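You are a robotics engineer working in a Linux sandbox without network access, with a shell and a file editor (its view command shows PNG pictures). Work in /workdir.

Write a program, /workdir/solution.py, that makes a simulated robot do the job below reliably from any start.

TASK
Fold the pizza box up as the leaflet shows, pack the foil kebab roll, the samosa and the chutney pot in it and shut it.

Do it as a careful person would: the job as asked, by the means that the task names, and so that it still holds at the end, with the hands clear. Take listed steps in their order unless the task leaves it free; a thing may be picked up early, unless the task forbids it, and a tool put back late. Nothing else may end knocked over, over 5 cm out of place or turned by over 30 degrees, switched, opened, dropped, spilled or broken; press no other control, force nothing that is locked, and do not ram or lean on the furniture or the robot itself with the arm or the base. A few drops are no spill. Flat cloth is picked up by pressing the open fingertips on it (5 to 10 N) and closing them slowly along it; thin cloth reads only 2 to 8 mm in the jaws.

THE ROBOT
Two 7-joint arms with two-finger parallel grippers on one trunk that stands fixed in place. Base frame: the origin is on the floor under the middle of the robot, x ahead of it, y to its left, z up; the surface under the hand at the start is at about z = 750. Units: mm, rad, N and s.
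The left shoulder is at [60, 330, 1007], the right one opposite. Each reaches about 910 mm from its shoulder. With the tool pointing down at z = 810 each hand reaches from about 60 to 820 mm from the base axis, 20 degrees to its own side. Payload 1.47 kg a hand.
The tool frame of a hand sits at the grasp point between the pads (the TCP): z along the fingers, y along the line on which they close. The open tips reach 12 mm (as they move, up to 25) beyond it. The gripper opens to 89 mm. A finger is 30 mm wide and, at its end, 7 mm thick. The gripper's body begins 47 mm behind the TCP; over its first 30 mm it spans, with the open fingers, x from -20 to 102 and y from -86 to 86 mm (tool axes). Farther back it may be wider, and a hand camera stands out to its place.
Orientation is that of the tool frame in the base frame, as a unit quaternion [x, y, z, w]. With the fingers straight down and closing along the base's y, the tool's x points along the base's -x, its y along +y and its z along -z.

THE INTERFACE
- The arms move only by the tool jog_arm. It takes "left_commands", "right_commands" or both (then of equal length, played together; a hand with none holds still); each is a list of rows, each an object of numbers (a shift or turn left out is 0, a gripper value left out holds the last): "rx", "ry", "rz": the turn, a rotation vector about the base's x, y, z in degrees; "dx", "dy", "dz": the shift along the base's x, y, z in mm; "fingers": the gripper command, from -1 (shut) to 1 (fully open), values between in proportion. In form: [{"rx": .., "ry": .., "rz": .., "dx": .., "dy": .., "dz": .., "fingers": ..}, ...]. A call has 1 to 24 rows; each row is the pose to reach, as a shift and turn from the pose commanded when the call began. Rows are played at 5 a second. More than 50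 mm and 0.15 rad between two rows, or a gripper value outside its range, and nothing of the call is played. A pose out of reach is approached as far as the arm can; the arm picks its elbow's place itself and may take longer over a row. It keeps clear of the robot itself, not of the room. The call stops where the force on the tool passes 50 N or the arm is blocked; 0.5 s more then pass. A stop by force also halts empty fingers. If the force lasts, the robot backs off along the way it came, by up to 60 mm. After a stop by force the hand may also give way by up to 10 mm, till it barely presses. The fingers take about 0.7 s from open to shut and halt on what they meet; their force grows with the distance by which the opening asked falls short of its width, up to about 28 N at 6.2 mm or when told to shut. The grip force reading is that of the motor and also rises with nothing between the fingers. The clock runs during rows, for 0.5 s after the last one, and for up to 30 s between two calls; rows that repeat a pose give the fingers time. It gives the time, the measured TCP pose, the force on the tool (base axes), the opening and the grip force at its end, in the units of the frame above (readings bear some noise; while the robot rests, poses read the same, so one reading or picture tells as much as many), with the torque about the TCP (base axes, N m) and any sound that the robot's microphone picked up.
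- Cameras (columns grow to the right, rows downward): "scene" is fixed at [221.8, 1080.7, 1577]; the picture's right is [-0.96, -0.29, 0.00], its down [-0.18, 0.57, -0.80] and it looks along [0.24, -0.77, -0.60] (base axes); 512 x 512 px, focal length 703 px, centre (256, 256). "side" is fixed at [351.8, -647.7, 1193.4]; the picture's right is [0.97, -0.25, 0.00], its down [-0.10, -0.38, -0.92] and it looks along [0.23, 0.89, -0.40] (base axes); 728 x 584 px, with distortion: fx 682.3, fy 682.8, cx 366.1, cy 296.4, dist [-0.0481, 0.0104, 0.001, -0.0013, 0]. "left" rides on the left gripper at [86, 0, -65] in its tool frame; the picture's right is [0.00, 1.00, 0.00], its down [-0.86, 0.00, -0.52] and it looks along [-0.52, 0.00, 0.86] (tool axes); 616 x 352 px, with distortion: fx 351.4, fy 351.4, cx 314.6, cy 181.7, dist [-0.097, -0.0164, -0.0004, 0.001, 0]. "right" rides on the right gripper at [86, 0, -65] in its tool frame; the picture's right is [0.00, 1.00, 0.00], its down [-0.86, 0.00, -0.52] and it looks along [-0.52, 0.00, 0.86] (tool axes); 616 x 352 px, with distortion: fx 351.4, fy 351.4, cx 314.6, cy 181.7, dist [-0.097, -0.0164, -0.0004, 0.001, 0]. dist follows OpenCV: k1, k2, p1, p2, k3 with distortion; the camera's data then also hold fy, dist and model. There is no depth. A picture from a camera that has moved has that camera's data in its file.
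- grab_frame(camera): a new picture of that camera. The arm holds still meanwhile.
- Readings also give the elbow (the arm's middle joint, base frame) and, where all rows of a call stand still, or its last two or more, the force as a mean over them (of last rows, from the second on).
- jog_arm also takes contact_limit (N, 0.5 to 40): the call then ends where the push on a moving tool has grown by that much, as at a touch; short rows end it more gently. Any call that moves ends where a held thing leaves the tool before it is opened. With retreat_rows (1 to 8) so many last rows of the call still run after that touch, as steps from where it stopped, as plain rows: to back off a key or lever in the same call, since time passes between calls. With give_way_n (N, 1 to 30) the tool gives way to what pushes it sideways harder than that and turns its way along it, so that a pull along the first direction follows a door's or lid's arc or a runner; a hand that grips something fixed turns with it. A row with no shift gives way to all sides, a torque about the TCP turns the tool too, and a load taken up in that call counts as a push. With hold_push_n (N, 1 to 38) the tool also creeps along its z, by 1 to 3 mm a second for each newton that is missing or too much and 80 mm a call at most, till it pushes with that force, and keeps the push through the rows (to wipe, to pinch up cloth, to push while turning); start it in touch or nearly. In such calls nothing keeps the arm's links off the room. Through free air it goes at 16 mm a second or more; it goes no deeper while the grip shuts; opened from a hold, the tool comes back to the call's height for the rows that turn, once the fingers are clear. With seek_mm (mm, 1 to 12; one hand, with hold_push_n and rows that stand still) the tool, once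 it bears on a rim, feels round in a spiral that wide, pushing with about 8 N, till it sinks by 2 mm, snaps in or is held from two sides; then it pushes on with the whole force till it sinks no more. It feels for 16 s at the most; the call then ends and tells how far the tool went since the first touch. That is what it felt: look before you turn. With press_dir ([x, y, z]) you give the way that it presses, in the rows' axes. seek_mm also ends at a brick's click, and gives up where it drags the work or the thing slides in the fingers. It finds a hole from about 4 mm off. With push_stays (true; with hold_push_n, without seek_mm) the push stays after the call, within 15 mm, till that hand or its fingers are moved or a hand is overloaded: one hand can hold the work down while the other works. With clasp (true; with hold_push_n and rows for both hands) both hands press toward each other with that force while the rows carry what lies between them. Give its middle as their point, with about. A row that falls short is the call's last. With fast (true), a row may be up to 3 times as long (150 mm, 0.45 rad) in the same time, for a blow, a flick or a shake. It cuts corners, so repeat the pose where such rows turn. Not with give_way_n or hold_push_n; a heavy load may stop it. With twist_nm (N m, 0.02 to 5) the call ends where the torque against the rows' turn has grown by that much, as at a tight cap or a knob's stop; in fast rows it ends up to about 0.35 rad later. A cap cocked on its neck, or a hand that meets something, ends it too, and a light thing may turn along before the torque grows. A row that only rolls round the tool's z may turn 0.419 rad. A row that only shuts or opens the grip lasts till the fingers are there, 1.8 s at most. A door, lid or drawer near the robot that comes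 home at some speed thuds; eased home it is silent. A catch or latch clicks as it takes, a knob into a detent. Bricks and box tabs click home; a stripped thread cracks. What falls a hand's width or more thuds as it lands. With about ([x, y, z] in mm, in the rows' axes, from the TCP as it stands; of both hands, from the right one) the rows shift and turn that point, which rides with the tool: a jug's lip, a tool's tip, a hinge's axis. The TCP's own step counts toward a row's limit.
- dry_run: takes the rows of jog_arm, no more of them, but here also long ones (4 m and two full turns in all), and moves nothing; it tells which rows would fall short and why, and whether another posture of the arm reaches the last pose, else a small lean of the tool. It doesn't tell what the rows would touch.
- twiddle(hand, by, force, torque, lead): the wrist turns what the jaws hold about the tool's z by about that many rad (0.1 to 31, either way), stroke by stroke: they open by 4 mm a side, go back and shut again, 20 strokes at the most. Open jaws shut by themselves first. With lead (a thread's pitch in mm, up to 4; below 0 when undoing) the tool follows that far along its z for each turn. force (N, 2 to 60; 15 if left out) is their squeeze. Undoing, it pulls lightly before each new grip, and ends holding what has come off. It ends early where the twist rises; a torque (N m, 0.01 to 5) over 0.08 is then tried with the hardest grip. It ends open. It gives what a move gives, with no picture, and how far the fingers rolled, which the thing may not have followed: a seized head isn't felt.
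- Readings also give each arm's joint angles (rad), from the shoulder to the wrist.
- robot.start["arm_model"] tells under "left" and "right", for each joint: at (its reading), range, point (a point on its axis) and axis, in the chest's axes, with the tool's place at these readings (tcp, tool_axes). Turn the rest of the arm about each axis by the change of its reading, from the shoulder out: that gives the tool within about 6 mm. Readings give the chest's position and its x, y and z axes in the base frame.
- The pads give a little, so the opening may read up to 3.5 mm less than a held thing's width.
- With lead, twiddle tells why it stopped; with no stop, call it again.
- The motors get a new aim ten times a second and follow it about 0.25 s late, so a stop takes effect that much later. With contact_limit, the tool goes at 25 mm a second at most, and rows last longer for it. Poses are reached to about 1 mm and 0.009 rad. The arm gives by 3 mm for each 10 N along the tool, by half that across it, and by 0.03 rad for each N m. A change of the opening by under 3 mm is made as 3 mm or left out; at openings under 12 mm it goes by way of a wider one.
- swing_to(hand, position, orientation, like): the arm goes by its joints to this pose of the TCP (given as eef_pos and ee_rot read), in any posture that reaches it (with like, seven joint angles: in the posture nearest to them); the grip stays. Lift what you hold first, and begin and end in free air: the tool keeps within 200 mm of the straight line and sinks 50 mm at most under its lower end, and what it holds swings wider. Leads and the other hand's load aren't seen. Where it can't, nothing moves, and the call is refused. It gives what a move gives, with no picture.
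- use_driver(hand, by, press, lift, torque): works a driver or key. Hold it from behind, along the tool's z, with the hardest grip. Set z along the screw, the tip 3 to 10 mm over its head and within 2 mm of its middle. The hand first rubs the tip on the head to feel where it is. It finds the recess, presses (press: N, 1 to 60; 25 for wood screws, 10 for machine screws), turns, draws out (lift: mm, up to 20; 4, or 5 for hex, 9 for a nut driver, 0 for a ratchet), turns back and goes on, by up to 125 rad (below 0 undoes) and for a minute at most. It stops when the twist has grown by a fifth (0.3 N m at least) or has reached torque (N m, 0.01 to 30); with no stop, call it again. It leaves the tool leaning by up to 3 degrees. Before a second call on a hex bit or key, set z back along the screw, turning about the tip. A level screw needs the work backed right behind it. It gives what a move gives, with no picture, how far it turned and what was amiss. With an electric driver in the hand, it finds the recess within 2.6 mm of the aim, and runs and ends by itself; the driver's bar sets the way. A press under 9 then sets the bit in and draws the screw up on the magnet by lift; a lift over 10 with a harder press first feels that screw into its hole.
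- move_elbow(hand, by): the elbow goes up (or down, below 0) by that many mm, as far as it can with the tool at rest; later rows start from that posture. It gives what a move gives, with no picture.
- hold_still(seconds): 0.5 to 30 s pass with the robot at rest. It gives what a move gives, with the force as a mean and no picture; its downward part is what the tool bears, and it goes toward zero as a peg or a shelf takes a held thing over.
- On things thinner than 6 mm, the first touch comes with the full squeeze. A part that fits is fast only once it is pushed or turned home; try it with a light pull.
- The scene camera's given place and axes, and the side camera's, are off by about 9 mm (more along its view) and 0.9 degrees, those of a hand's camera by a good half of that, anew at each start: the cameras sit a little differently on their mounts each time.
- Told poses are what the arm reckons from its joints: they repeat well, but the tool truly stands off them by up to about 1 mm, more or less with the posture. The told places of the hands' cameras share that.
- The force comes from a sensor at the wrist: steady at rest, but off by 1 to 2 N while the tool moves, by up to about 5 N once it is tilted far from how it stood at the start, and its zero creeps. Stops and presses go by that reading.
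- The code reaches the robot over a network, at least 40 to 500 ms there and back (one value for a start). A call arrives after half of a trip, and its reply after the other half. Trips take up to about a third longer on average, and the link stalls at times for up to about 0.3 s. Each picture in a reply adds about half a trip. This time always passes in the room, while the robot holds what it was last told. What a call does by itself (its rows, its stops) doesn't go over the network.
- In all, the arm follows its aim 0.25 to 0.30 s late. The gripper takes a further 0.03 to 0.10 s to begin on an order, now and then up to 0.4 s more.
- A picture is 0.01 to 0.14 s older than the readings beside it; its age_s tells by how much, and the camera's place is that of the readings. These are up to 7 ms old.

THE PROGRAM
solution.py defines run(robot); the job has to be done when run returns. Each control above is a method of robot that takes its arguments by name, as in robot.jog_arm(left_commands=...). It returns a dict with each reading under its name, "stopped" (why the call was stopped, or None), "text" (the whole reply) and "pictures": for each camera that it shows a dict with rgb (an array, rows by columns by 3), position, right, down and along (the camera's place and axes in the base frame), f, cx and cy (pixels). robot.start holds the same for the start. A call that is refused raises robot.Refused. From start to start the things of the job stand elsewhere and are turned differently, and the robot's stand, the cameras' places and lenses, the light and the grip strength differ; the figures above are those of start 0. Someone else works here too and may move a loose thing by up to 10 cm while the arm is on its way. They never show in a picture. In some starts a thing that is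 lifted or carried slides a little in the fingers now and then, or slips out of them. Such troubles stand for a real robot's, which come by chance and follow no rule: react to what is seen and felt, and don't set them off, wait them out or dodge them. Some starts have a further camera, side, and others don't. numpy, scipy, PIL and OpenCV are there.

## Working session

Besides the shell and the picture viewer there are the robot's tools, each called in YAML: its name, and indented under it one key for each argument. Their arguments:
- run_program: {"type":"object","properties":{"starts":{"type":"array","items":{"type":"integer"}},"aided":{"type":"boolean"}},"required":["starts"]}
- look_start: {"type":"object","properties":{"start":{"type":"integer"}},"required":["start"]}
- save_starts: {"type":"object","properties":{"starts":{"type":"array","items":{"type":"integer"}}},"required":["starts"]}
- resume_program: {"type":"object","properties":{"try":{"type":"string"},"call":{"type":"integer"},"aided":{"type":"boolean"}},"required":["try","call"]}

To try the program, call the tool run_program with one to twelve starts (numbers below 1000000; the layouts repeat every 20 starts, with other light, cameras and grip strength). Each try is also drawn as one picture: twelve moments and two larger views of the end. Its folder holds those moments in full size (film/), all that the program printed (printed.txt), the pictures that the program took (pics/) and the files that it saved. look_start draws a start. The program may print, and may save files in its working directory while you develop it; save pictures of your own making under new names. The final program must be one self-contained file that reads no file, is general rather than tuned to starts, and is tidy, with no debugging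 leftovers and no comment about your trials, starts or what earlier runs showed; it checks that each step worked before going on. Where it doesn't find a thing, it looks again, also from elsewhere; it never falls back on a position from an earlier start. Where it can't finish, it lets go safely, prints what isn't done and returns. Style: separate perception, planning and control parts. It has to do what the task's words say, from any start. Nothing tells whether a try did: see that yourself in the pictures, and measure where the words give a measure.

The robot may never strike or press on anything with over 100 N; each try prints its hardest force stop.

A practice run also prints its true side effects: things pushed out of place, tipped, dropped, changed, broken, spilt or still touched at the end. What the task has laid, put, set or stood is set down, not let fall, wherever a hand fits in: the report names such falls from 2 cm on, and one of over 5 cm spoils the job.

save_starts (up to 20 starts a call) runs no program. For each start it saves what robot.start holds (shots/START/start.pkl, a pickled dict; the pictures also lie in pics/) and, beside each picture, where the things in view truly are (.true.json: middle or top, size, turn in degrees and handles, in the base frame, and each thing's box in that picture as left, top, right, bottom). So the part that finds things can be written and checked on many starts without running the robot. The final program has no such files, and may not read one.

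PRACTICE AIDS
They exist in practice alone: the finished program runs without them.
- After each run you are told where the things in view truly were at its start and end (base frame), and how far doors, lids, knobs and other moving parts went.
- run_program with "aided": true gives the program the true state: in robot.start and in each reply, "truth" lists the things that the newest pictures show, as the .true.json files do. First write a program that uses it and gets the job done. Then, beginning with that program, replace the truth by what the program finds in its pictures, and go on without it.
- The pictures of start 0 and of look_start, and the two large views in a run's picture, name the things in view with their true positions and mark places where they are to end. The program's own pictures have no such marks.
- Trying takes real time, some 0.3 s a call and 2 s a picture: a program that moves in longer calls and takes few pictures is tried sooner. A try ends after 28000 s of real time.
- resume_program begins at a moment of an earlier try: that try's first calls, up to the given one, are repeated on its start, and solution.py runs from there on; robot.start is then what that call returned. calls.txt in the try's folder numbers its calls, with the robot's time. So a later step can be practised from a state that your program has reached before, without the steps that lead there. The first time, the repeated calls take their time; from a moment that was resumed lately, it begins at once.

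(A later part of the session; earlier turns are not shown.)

```bash
cd /workdir && cat runs/028_start0/printed.txt | cut -c1-200 | head -52
```

```text
box [503.0, 51.0, 751.0] 15.0 t0 iw=-0 lfe=-0 llw=0 wt=-0
pin left t 22.7 [519.9  58.9 780.7] F [ 5.5 -2.1 29. ] gap 0.0 
touch ang [0.0] cmd [59.  0. -1.] tip [59.6 -0.1  0.5] F [2.8 0.6 5.2] [503.0, 51.0, 751.0] 15.0  28.7
in ang [0.0] cmd [50.   0.   0.5] tip [51.9 -0.6  0.6] F [4.4 0.7 1.5] [503.0, 51.0, 751.0] 15.0  30.4
load ang [-0.0] cmd [44.7  0.2  0.7] tip [51.6 -0.6  0.7] F [12.9  0.6  6.1] [503.0, 51.0, 751.0] 15.0  31.7
9 ang [6.2] cmd [42.2  0.4 10.8] tip [51.3 -0.4  6.5] F [14.6 -0.6 -0.6] [503.0, 51.0, 751.0] 15.0  33.1
18 ang [18.0] cmd [38.8  0.2 21. ] tip [48.9 -0.5 17.3] F [15.9 -0.8 -0.3] [503.0, 51.0, 751.0] 15.0  34.9
26 ang [25.7] cmd [35.4 -0.  27.2] tip [46.2 -0.5 23.8] F [18.8  0.   3.1] [503.0, 51.0, 751.0] 15.0  36.3
33 ang [35.9] cmd [32.7 -0.  33. ] tip [41.9 -0.5 31.8] F [16.6  1.3  5.7] [503.0, 51.0, 751.0] 15.0  37.7
back ang [21.2] cmd [45.3  0.4 20.6] tip [48.4 -0.2 19.9] F [ 5.2 -1.2  0.9] [503.0, 51.0, 751.0] 15.0  39.3
seat ang [12.7] cmd [47.6  0.   2. ] tip [50.8  0.2  0.7] F [5.3 0.5 1.5] [503.0, 51.0, 751.0] 15.0  41.6
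60 ang [60.8] cmd [22.4  0.  35.1] tip [25.7  0.1 35.3] F [6.9 1.4 3.6] [503.0, 51.0, 751.0] 15.0  44.5
135 ang [133.4] cmd [-32.8   0.   35.6] tip [-30.7  -0.4  35.5] F [3.5 0.5 1.2] [503.0, 51.0, 751.0] 15.0  47.2
133 ang [137.8] cmd [-37.    0.2  32. ] tip [-33.4  -0.7  32.9] F [7.1 0.4 3.9] [503.0, 51.0, 751.0] 15.0  48.5
137 ang [143.0] cmd [-40.7   0.3  27.9] tip [-36.1  -0.4  30. ] F [10.2  1.2  7.3] [503.0, 51.0, 751.0] 15.0  49.9
143 ang [148.1] cmd [-43.6   0.7  23.2] tip [-38.7  -0.4  26.6] F [12.8  2.2 11.2] [503.0, 51.0, 751.0] 15.0  51.1
held 148.0 ang [151.2] cmd [-43.6   0.7  23.2] tip [-39.8  -0.5  24.5] F [8.8 0.7 6.2] [503.0, 51.0, 751.0] 15.0  54.5
   free ang [87.4] cmd [12.  0. 46.] tip [11.7 -0.2 46.2] F [-0.2  0.1  0.2] [503.0, 51.0, 751.0] 15.0  60.4
box [503.0, 51.0, 751.0] 15.0 t0 bw=0 fw=0 iw=-0 lbe=-21 lfe=-21 ls=87 rbe=0 rfe=0 rs=0 wt=-0
grip left t 82.2 [414.   27.1 794.8] F [-0.1  0.1  0. ] gap 2.7 
moved left t 85.1 [363.1 149.8 794.9] F [-0.2 -0.2  0.1] gap 2.7 
box [455.0, 149.0, 752.0] 0.0 t0 bw=0 fw=0 iw=-0 lbe=-21 lfe=-21 ls=90 rs=0 wt=-0
box [455.0, 149.0, 752.0] 0.0 t0 bw=-0 fw=0 iw=-0 lbe=-21 lfe=-21 ls=88 rs=0 wt=-0
box [455.0, 149.0, 752.0] 0.0 t0 bw=-0 lbe=-21 llw=0 l=0 lf=0 rbe=0 rlw=0
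pin right t 110.5 [434.1 145.6 781. ] F [-4.4  2.5 31.9] gap 0.0 
seat ang [15.3] cmd [47.7  0.   1.8] tip [50.4 -0.3  4.8] F [ 5.7 -0.7  0.2] [455.0, 149.0, 751.0] 0.0  128.7
held 148.8 ang [155.1] cmd [-47.2   0.7  16.1] tip [-43.3  -0.1  23. ] F [4.5 0.  6.6] [455.0, 149.0, 751.0] 0.0  143.7
   free ang [89.9] cmd [12.1  0.  45.8] tip [11.6 -0.9 46.9] F [ 0.1 -0.2  0.1] [455.0, 149.0, 751.0] 0.0  149.0
SHORT right [435.7 149.6 790.5] [435.2 147.3 784.9] []
box [455.0, 149.0, 751.0] 0.0 t0 bw=0 fw=0 lbe=-21 lfe=-21 llw=0 ls=87 l=-0 rbe=-28 rfe=-28 rs=90 wt=-0
pin right t 164.5 [453.6 124.3 780.9] F [ 0.2  2.8 12.6] gap 0.0 
158 ang [151.4, 83.3] cmd [62.6 69.3 22. ] tip [62.2 68.9 23. ] F [-0.4  0.6  0.4] [454.0, 149.0, 751.0] 0.0  172.2
up ang [85.9, 81.9] cmd [ 67.9 122.9  85. ] tip [ 67.4 122.8  85.7] F [-0.1  0.   0. ] [454.0, 149.0, 751.0] 0.0  181.6
158 ang [151.2, 81.3] cmd [-62.6  69.3  22. ] tip [-62.8  68.7  23.6] F [0.7 0.6 0.3] [456.0, 147.0, 751.0] -1.0 189.2
up ang [85.6, 79.8] cmd [-67.9 122.9  85. ] tip [-68.1 122.6  85.7] F [ 0.1 -0.2 -0.2] [456.0, 147.0, 751.0] -1.0 198.6
pin left t 209.6 [453.4 163.1 780.2] F [-0.6 -0.4 26.7] gap 0.0 
box [456.0, 147.0, 751.0] -1.0 t0 bw=0 fw=0 lbe=86 lfe=-21 ls=80 rbe=86 rfe=-28 rs=82 wt=-0
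158 ang [148.2, 82.5] cmd [ 62.6 -69.3  22. ] tip [ 62.7 -69.5  21.6] F [-0.6 -0.2  0.3] [456.0, 147.0, 751.0] -1.0 220.5
up ang [85.3, 82.2] cmd [  67.9 -122.9   85. ] tip [  67.7 -123.3   84.7] F [-0.3  0.1  0. ] [456.0, 147.0, 751.0] -1.0 229.8
158 ang [149.8, 79.7] cmd [-62.6 -69.3  22. ] tip [-62.6 -69.9  22.1] F [ 0.5 -0.1  0.4] [456.0, 147.0, 751.0] -1.0 238.7
up ang [85.9, 79.5] cmd [ -67.9 -122.9   85. ] tip [ -68.1 -123.5   84.2] F [-0.2  0.1 -0.3] [456.0, 147.0, 751.0] -1.0 248.1
touch ang [0.0, -0.0, -0.0, 85.9, None, 79.5, 82.2] cmd [117.   0.  -1.] tip [116.9   0.2   0.4] F [ 0.8 -1.6  4.5] [456.0, 147.0, 751.0] -1.0 253.6
in ang [0.0, -0.0, -0.0, 85.9, None, 79.5, 82.2] cmd [108.    0.    0.4] tip [110.6  -0.    0.5] F [ 3.8 -1.2  4.1] [456.0, 147.0, 751.0] -1.0 255.3
load ang [0.0, -0.0, -0.0, 85.9, None, 79.5, 82.2] cmd [102.5  -0.4   1.4] tip [110.3  -0.    0.6] F [11.9 -0.8  5. ] [456.0, 147.0, 751.0] -1.0 256.5
load ang [0.0, -0.0, -0.0, 85.9, None, 79.5, 82.2] cmd [100.6  -0.7   2.8] tip [110.2  -0.    0.6] F [13.2 -1.5  4. ] [456.0, 147.0, 751.0] -1.0 257.6
10 ang [2.3, 3.3, 3.0, 85.9, None, 79.5, 82.2] cmd [99.4 -1.2 13.9] tip [109.3  -0.   11.3] F [13.2  1.3  0.7] [456.0, 148.0, 751.0] -1.0 259.3
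20 ang [2.2, 8.1, 7.9, 85.9, None, 79.5, 82.2] cmd [96.6 -0.7 22.6] tip [106.9   0.   19.9] F [14.5 -0.7  2.7] [456.0, 148.0, 751.0] -1.0 260.7
30 ang [-0.0, 17.5, 15.4, 85.9, 85.2, 79.5, 82.2] cmd [92.5 -1.  31.9] tip [101.5   0.   30.4] F [12.6 -0.5  3.5] [456.0, 148.0, 751.0] -1.0 262.2
37 ang [-0.1, 18.3, 22.2, 85.9, 85.2, 79.5, 82.2] cmd [88.8 -1.1 36.2] tip [97.5 -0.1 35.8] F [14.2 -2.   7. ] [456.0, 148.0, 751.0] -1.0 263.4
43 ang [-0.1, 18.4, 30.4, 85.9, 85.2, 79.5, 82.2] cmd [86.1 -1.8 40.4] tip [92.6 -0.1 41.4] F [10.5 -0.1  6.6] [456.0, 148.0, 751.0] -1.0 264.7
back ang [-0.0, 7.5, 14.6, 85.9, None, 79.5, 82.2] cmd [103.4  -1.8  18.8] tip [106.5   0.2  18.8] F [4.7 2.3 1.5] [456.0, 148.0, 751.0] -1.0 266.7
seat ang [-0.0, 6.2, 12.1, 85.9, None, 79.5, 82.2] cmd [106.2   0.    1.9] tip [107.5  -0.1   0.9] F [ 2.5 -1.1  0.5] [456.0, 148.0, 751.0] -1.0 269.2
```

```bash
cd /workdir && ls && cat dev_base.py
```

```text
dev_base.py
dev_flap.py
exp.py
kin.py
mont.py
pics
plan20.py
runs
shots
solution.py
start0
util.py
v
import numpy as np, cv2, pickle, time
from scipy.spatial.transform import Rotation as R
np.set_printoptions(precision=1,suppress=True,linewidth=160)
def frame(z, y):
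    z=np.array(z,float); z/=np.linalg.norm(z)
    y=np.array(y,float); y-=z*(y@z); y/=np.linalg.norm(y)
    return np.column_stack([np.cross(y,z),y,z])
def rot(axis,deg):
    a=np.array({'x':(1,0,0),'y':(0,1,0),'z':(0,0,1)}.get(axis,axis) if isinstance(axis,str) else axis,float)
    return R.from_rotvec(a/np.linalg.norm(a)*np.radians(deg)).as_matrix()
class Rig:
    def __init__(s,robot):
        s.robot=robot; s.last=robot.start; s.cmd={}; s.log=[]
        for h in ('left','right'): s.sync(h)
    def pose(s,h): return np.array(s.last[h+'_eef_pos'],float),R.from_quat(s.last[h+'_ee_rot']).as_matrix()
    def force(s,h): return np.array(s.last[h+'_ft_force'])
    def sync(s,h): s.cmd[h]=s.pose(h)
    def rows(s,h,way,step=40,astep=0.13):
        p0,M0=s.cmd[h]; p,M=p0,M0; out=[]
        for w in way:
            q=np.array(w[0],float); N=M if w[1] is None else w[1]; g=w[2] if len(w)>2 else None
            rv=R.from_matrix(N@M.T).as_rotvec()
            n=max(1,int(np.ceil(max(np.linalg.norm(q-p)/step,np.linalg.norm(rv)/astep))))
            for i in range(1,n+1): out.append((p+(q-p)*i/n,R.from_rotvec(rv*i/n).as_matrix()@M,g))
            p,M=q,N
        return out
    def play(s,plans,keep=False,**kw):
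        n=max(len(v) for v in plans.values())
        plans={h:v+[v[-1]]*(n-len(v)) for h,v in plans.items()}
        for k in range(0,n,24):
            args={}
            for h,v in plans.items():
                p0,M0=s.cmd[h]; rows=[]
                for p,M,g in v[k:k+24]:
                    row=dict(zip(('dx','dy','dz','rx','ry','rz'),map(float,np.r_[p-p0,R.from_matrix(M@M0.T).as_rotvec(degrees=True)])))
                    if g is not None: row['fingers']=float(g)
                    rows.append(row)
                args[h+'_commands']=rows
            s.last=s.robot.jog_arm(**args,**kw)
            if 'out of reach' in s.last['text']:
                print(s.extra(),[(h,s.pose(h)[0],v[k:k+24][-1][0]) for h,v in plans.items()])
                if any(np.linalg.norm(s.pose(h)[0]-v[k:k+24][-1][0])>15 for h,v in plans.items()): raise RuntimeError('short')
            for h,v in plans.items():
                s.cmd[h]=v[k:k+24][-1][:2]
                if s.last['stopped'] or 'hold_push_n' in kw or (not keep and np.linalg.norm(s.cmd[h][0]-s.pose(h)[0])>6):
                    if not s.last['stopped'] and 'hold_push_n' not in kw and np.linalg.norm(s.force(h))<4: print('SHORT',h,s.cmd[h][0],s.pose(h)[0],s.extra())
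                    s.sync(h)
            if s.last['stopped']:
                if 'contact_limit' not in kw: print('STOP',s.last['stopped'])
                break
        return s.last
    def extra(s): return [l for l in s.last['text'].split('\n') if not l.startswith(('left_','right_','chest','t:','left joints','right joints'))]
    def move(s,h,*way,step=40,**kw): return s.play({h:s.rows(h,way,step)},**kw)
    def swing(s,h,p,M,**kw):
        s.last=s.robot.swing_to(hand=h,position=list(map(float,p)),orientation=list(map(float,R.from_matrix(M).as_quat())),**kw); s.sync(h)
    def grip(s,h,g): return s.play({h:[(*s.cmd[h],g)]})
    def shot(s,cam,name=''):
        r=s.robot.grab_frame(camera=cam); s.log.append((name,r)); s.seen=r; return r['pictures'][cam]
    def truth(s,r=None):
        t=(r or s.last)['truth']; t=t['things'] if isinstance(t,dict) else t
        return {a['name']:a for a in t}
    def show(s,h,tag=''): print(tag,h,'t',s.last['t'],s.pose(h)[0],'F',s.force(h),'gap',s.last[h+'_finger_gap'],(s.last['stopped'] or '')[:60])
    def save(s): pickle.dump(s.log,open('log.pkl','wb'))
def reach(gap): return float(np.interp(gap,[0,21.9,44.7,66.9,88.8],[24.1,25.1,23.8,19.3,12.1]))
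def cmdf(gap): return gap/44.4-1
def tcp(pt,M,gap,a=0,b=0):
    """TCP that puts the fingertip point (a along tool x, b along tool y) at pt"""
    return np.array(pt,float)-M@np.array([a,b,reach(gap)])
def angles(g,r=None):
    T=g.truth(r); b=T.get('pizza box')
    return (f"box {b['centre']} {b['yaw']} t{b['tilt']} " if b else '')+' '.join(f"{''.join(w[0] for w in n.split()[2:])}={t['now']:.0f}" for n,t in sorted(T.items()) if 'now' in t)
def boxpose(g):
    T=g.truth(); b=T['pizza box']; c=np.array(b['centre'],float); ys=[]
    for n,t in T.items():
        if 'axis' in t and n.split()[-1] not in('ear',) : pass
    yaw=b['yaw']
    for n,d in (('pizza box lid flap',0),('pizza box lid',0)):
        if n in T and abs(T[n]['pivot'][2]-751)<2:
            v=np.array(T[n]['pivot'])-c; yaw=np.degrees(np.arctan2(-v[0],v[1])); break
    c[2]=750
    return c,rot('z',yaw)
def blade(out,lean=0,side=0):
    """closed tool pointing down, camera toward horizontal direction out; top leaning toward out by lean, and toward z x out by side"""
    o=np.array(out,float); o/=np.linalg.norm(o); t=np.cross([0,0,1],o)
    M=np.column_stack([o,np.cross([0,0,-1],o),[0,0,-1]])
    return rot(o,-side)@rot(t,lean)@M
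def hold(g,h,f,d=(0,0,-1),n=8):
    g.play({h:[(*g.cmd[h],None)]*n},hold_push_n=f,push_stays=True,press_dir=list(map(float,d)))
def release(g,h,d=(0,0,20)):
    g.move(h,(g.cmd[h][0]+np.array(d,float),None)); g.sync(h)
def goto(g,h,p,M,like=None):
    kw={} if like is None else {'like':like}
    g.swing(h,p,M,**kw)
def radial(h,p):
    u=np.r_[np.array(p[:2])-[60,330 if h=='left' else -330],0]; return u/np.linalg.norm(u)
def pin(g,h,f,bias=(0,0,0),n=10):
    d=np.array([0,0,-1.])-0.5*radial(h,g.cmd[h][0])+bias; d/=np.linalg.norm(d)
    hold(g,h,min(38,f*-d[2]),d,n); g.pressed=getattr(g,'pressed',{}); g.pressed[h]=d
def unpin(g,h):
    d=g.pressed[h]
    for i in range(3):
        g.move(h,(g.cmd[h][0]-d*(22 if i==0 else 10),None)); g.sync(h)
        if np.linalg.norm(g.force(h))<3: break
    g.move(h,(g.cmd[h][0]+[0,0,8],None)); g.sync(h)
```

```bash
cd /workdir && cat dev_flap.py && cat exp.py
```

```text
UP=np.array([0,0,1.])
def heading(h,M):
    a=np.degrees(np.arctan2(M[1,0]-M[0,1]*-1,M[0,0]-M[1,1])) if False else np.degrees(np.arctan2(M[1,0]+M[0,1],M[0,0]-M[1,1]))
    lo=135 if h=='left' else -135
    return (a-lo)%360+lo
def transit(g,h,p,M,z=None,grip=None):
    p0,M0=g.cmd[h]; p=np.array(p,float); z=z or max(min(p0[2],900),p[2],870)
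    a,b=heading(h,M0),heading(h,M); T0=rot('z',-a)@M0; T1=rot('z',-b)@M
    rv=R.from_matrix(T1@T0.T).as_rotvec(); u=np.r_[p0[:2],z]; v=np.r_[p[:2],z]
    n=int(max(1,np.ceil(abs(b-a)/7+np.linalg.norm(rv)/.3),np.ceil(np.linalg.norm(u-v)/45)))
    way=[(u,M0)]+[(u+(v-u)*k,rot('z',a+(b-a)*k)@R.from_rotvec(rv*k).as_matrix()@T0,grip) for k in np.arange(1,n+1)/n]+[(p,M)]
    g.play({h:g.rows(h,way,48,.148)})
class Flap:
    """worker tip coordinates in a hinge frame"""
    def __init__(s,g,h,o,ex,r,M,name,a=-15,b=0,gap=0):
        s.g,s.h,s.o,s.ex,s.r,s.M,s.name,s.a,s.b,s.gap=g,h,np.array(o,float),ex,r,M,name,a,b,gap
        s.A=np.column_stack([ex,np.cross(UP,ex),UP]); s.c=None
    def to(s,q): return tcp(s.o+s.A@q,s.M,s.gap,a=s.a,b=s.b)
    def q(s): return s.A.T@(s.g.pose(s.h)[0]-s.to(np.zeros(3)))
    def f(s): return s.A.T@s.g.force(s.h)
    def rep(s,tag):
        g=s.g; T=g.truth(); names=s.name if isinstance(s.name,list) else [s.name]
        print(tag,'ang',[T.get('pizza box '+n,{}).get('now') for n in names],'cmd',s.c,'tip',s.q(),'F',s.f(),angles(g)[4:30],g.last['t'])
    def go(s,*qs,step=40,tag=None):
        g=s.g
        if s.c is not None: g.cmd[s.h]=(s.to(s.c),s.M)
        g.play({s.h:g.rows(s.h,[(s.to(np.array(q,float)),s.M) for q in qs],step)},keep=True); s.c=np.array(qs[-1],float)
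        if g.last['stopped']: s.c=s.q()
        if tag is not None: s.rep(tag)
def load(F,N,t,k=2.2):
    f=F.f(); u=np.array([np.cos(t),0,np.sin(t)])
    return -u*(N-f@u)/k+[0,f[1]/3,0]
def prise(F,r,angs,v=False,off=0):
    T=lambda t: t if v else None
    F.go((off+r+6,0,5)); F.go((off+r+6,0,-1),step=2,tag=T('touch'))
    z0=F.q()[2] if F.f()[2]>0.8 else 0.3
    F.go((off+r+6,0,z0),(off+r-3,0,z0),step=4,tag=T('in'))
    for i in range(4):
        if F.f()[0]>12: break
        F.go(F.c+load(F,16,0)*[1,1,0]+[0,0,max(0,F.f()[2]-1)/3],step=3,tag=T('load'))
    x0=F.q()[0]-r; arc=lambda t:np.array([x0+r*np.cos(t),0,z0+r*np.sin(t)])
    ang=lambda: np.arcsin(np.clip((F.q()[2]-z0)/r,0,1))
    for a in angs:
        t=ang(); F.go(F.c+arc(np.radians(a))-arc(t)+load(F,17 if not off else 14,t)+[0,0,max(0,F.f()[2])/3*(t<.03)],step=3.5,tag=T(a))
    t=ang(); F.go(F.c+arc(np.radians(17))-arc(t)+load(F,4,t),step=5,tag=T('back'))
    z=F.q()[2]
    F.go((x0+r+5,0,z),(x0+r+5,0,z0+1.5),(x0+r-4,0,z0+1.5),step=6,tag='seat')
    return x0-off,z0
def fold(F,final,v=False):
    r=F.r; T=lambda t: t if v else None
    x0,z0=prise(F,r,(9,18,26,33),v)
    t0=np.radians(14); h0=r*np.sin(t0)-1.5
    F.go(*[(x0+r*np.cos(t)+1.5*np.sin(t)-4,0,z0+r*np.sin(t)-h0) for t in np.radians([30,45,60])],step=5,tag=T(60))
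    rr=r-7
    pt=lambda a:np.array([x0+rr*np.cos(np.radians(a))+1.5*np.sin(np.radians(a)),0,z0+1.5+rr*np.sin(np.radians(a))-1.5*np.cos(np.radians(a))])
    F.go(pt(90)-[0,0,3],*[pt(a) for a in (105,120,135)],step=9,tag=T(135))
    for i in range(14):
        q=F.q()-[x0,0,z0+1.5]; a=np.degrees(np.arctan2(q[2],q[0]))+1.4; f=F.f(); t=np.radians(a)
        if np.linalg.norm(f)>22 or a>final-1: break
        n=np.array([np.sin(t),0,-np.cos(t)]); u=np.array([np.cos(t),0,np.sin(t)])
        F.go(F.c-n*np.clip((final-a)*1.1,2,5.5)+u*np.clip((f@u)/3+(rr-np.hypot(q[0],q[2]))*.5,-2,2)+[0,f[1]/3,0],step=3,tag=T(round(a)))
    F.g.last=F.g.robot.hold_still(seconds=2.5); F.rep('held %.1f'%a)
    F.go(*[pt(a) for a in (135,120,105)],step=8); F.go(pt(90),pt(75),step=2.5,tag='   free')
    F.go((x0+18,0,r+15))
    return x0,z0
def holder(g,h,c,B,xy,f=32,bias=(0,0,0),lean=25,z=3):
    M=B@blade((0,(1 if h=='left' else -1)*np.sign(lean),0),lean)
    p=tcp(c+B@[xy[0],xy[1],z],M,0,a=15*np.sign(lean))
    transit(g,h,p+[0,0,25],M,grip=-1); g.move(h,(p+[0,0,2],M),step=12); pin(g,h,f,bias); g.show(h,'pin')
def unpin(g,h):
    d=g.pressed[h]
    g.play({h:g.rows(h,[(g.cmd[h][0]-d*20,None)],7)},keep=True); g.sync(h)
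    if np.linalg.norm(g.force(h))>3: g.move(h,(g.cmd[h][0]-d*10,None)); g.sync(h)
def park(g,h):
    s=1 if h=='left' else -1; M=g.cmd[h][1]
    transit(g,h,(400,s*330,950),M)
def carry(g,h,c,B,c1,yaw1,via=None):
    M=B@blade((0,-1 if h=='left' else 1,0))
    p=lambda c,B,x,z:tcp(c+B@[x,0,z],M if B is None else B@blade((0,-1 if h=='left' else 1,0)),3)
    transit(g,h,p(c,B,-96,75),M,grip=cmdf(50)); g.move(h,(p(c,B,-96,20),M))
    g.move(h,(p(c,B,-91.5,20),M,-1)); g.grip(h,-1); g.show(h,'grip')
    B1=rot('z',yaw1); M1=B1@blade((0,-1 if h=='left' else 1,0))
    g.move(h,*([(p(via,B,-91.5,20),M)] if via is not None else []),(p(c1,B1,-91.5,20),M1),step=15); g.show(h,'moved'); print(angles(g))
    g.grip(h,cmdf(50)); g.move(h,(g.cmd[h][0]+[0,0,60],None)); print(angles(g))
def look(g):
    g.shot('scene'); g.last=g.robot.hold_still(seconds=.5); print(angles(g)); return boxpose(g)
def ear(g,h,c,B,sx,sy,final=158):
    name=('left' if sx<0 else 'right')
    M=B@blade((0,sy,0))
    F=Flap(g,h,c,B[:,0],0,M,[name+(' front' if sy<0 else ' back')+' ear',name+' side'],a=0)
    def pt(a,z=22,back=0):
        t=np.radians(a); u=np.array([-np.sin(t),np.cos(t)]); n=np.array([np.cos(t),np.sin(t)])
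        d=14*abs(n[0])+15*abs(n[1])+1.5+back; q=np.array([94,93.3])+34*u+d*n
        return np.array([sx*q[0],sy*q[1],z])
    transit(g,h,F.to(pt(-45,80,8)),M)
    F.go(pt(-45,22,8),step=20)
    F.go(*[pt(b) for b in np.linspace(-45,final,14)],step=14,tag=final)
    g.last=g.robot.hold_still(seconds=2.5)
    F.go(*[pt(b) for b in (140,120,105)],step=8); F.go(pt(90),pt(72),step=3)
    F.go(pt(72,85),tag='up')
def front(g,h,c,B,v=True):
    ex=-B[:,1]; r=111
    F=Flap(g,h,c+B@[0,-96.5,0],ex,r,B@blade((0,-1,0)),['front wall','wall top','inner wall','left front ear','right front ear','left side','right side'])
    transit(g,h,F.to([r+6,0,20]),F.M)
    x0,z0=prise(F,57.5,(10,20,30,37,43),v,off=53.5)
    h0=13; rad=105.
    for a in (16,24,33,43,55,68,82):
        if a>16: rad+=np.clip((F.f()[0]-np.interp(a,[20,45,70],[4.5,3.5,3]))*.6,-2,3)*np.cos(np.radians(a))
        t=np.radians(a); F.go((x0+rad*np.cos(t),0,z0+rad*np.sin(t)-h0),step=6,tag=(a,round(rad,1)))
    for rho in (30,45,60,75,90):
        t=np.radians(90+rho); r2=42
        F.go((x0-2+r2*np.cos(t)-(10 if rho==90 else 0),0,z0+56+r2*np.sin(t)),step=6,tag=('rho',rho))
    return F,x0,z0
def run(robot):
    g=Rig(robot)
    g.play({'left':[(*g.cmd['left'],-1)],'right':[(*g.cmd['right'],-1)]})
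    park(g,'right')
    c,B=look(g)
    for sg,name,w,h in ((-1,'left','right','left'),(1,'right','left','right')):
        ex=B[:,0]*sg
        holder(g,h,c,B,(-20*sg,5 if h=='left' else -5),bias=0.15*ex)
        F=Flap(g,w,c+B@[sg*91.5,5 if w=='left' else -5,0],ex,53,B@blade((sg,0,0)),name+' side')
        transit(g,w,F.to([59,0,20]),F.M)
        fold(F,148,v=sg<0)
        unpin(g,h)
        if sg>0: break
        park(g,'right'); g.move('left',(g.cmd['left'][0]+[0,0,80],None))
        c,B=look(g)
        carry(g,'left',c,B,np.array([455,150,750.]),0,via=c+[-20,70,0])
        transit(g,'left',(450,380,900),B@blade((1,0,0)),grip=-1)
        c,B=look(g)
    transit(g,'left',(450,380,900),B@blade((0,1,0)))
    c,B=look(g)
    holder(g,'right',c,B,(0,-30),f=14,lean=20)
    ear(g,'left',c,B,1,1); ear(g,'left',c,B,-1,1)
    unpin(g,'right'); transit(g,'right',(450,-150,900),B@blade((0,-1,0)))
    holder(g,'left',c,B,(0,20),f=28,lean=18)
    c,B=look(g)
    ear(g,'right',c,B,1,-1); ear(g,'right',c,B,-1,-1)
    g.shot('side')
    front(g,'right',c,B)
    g.shot('side')
    g.save()
```

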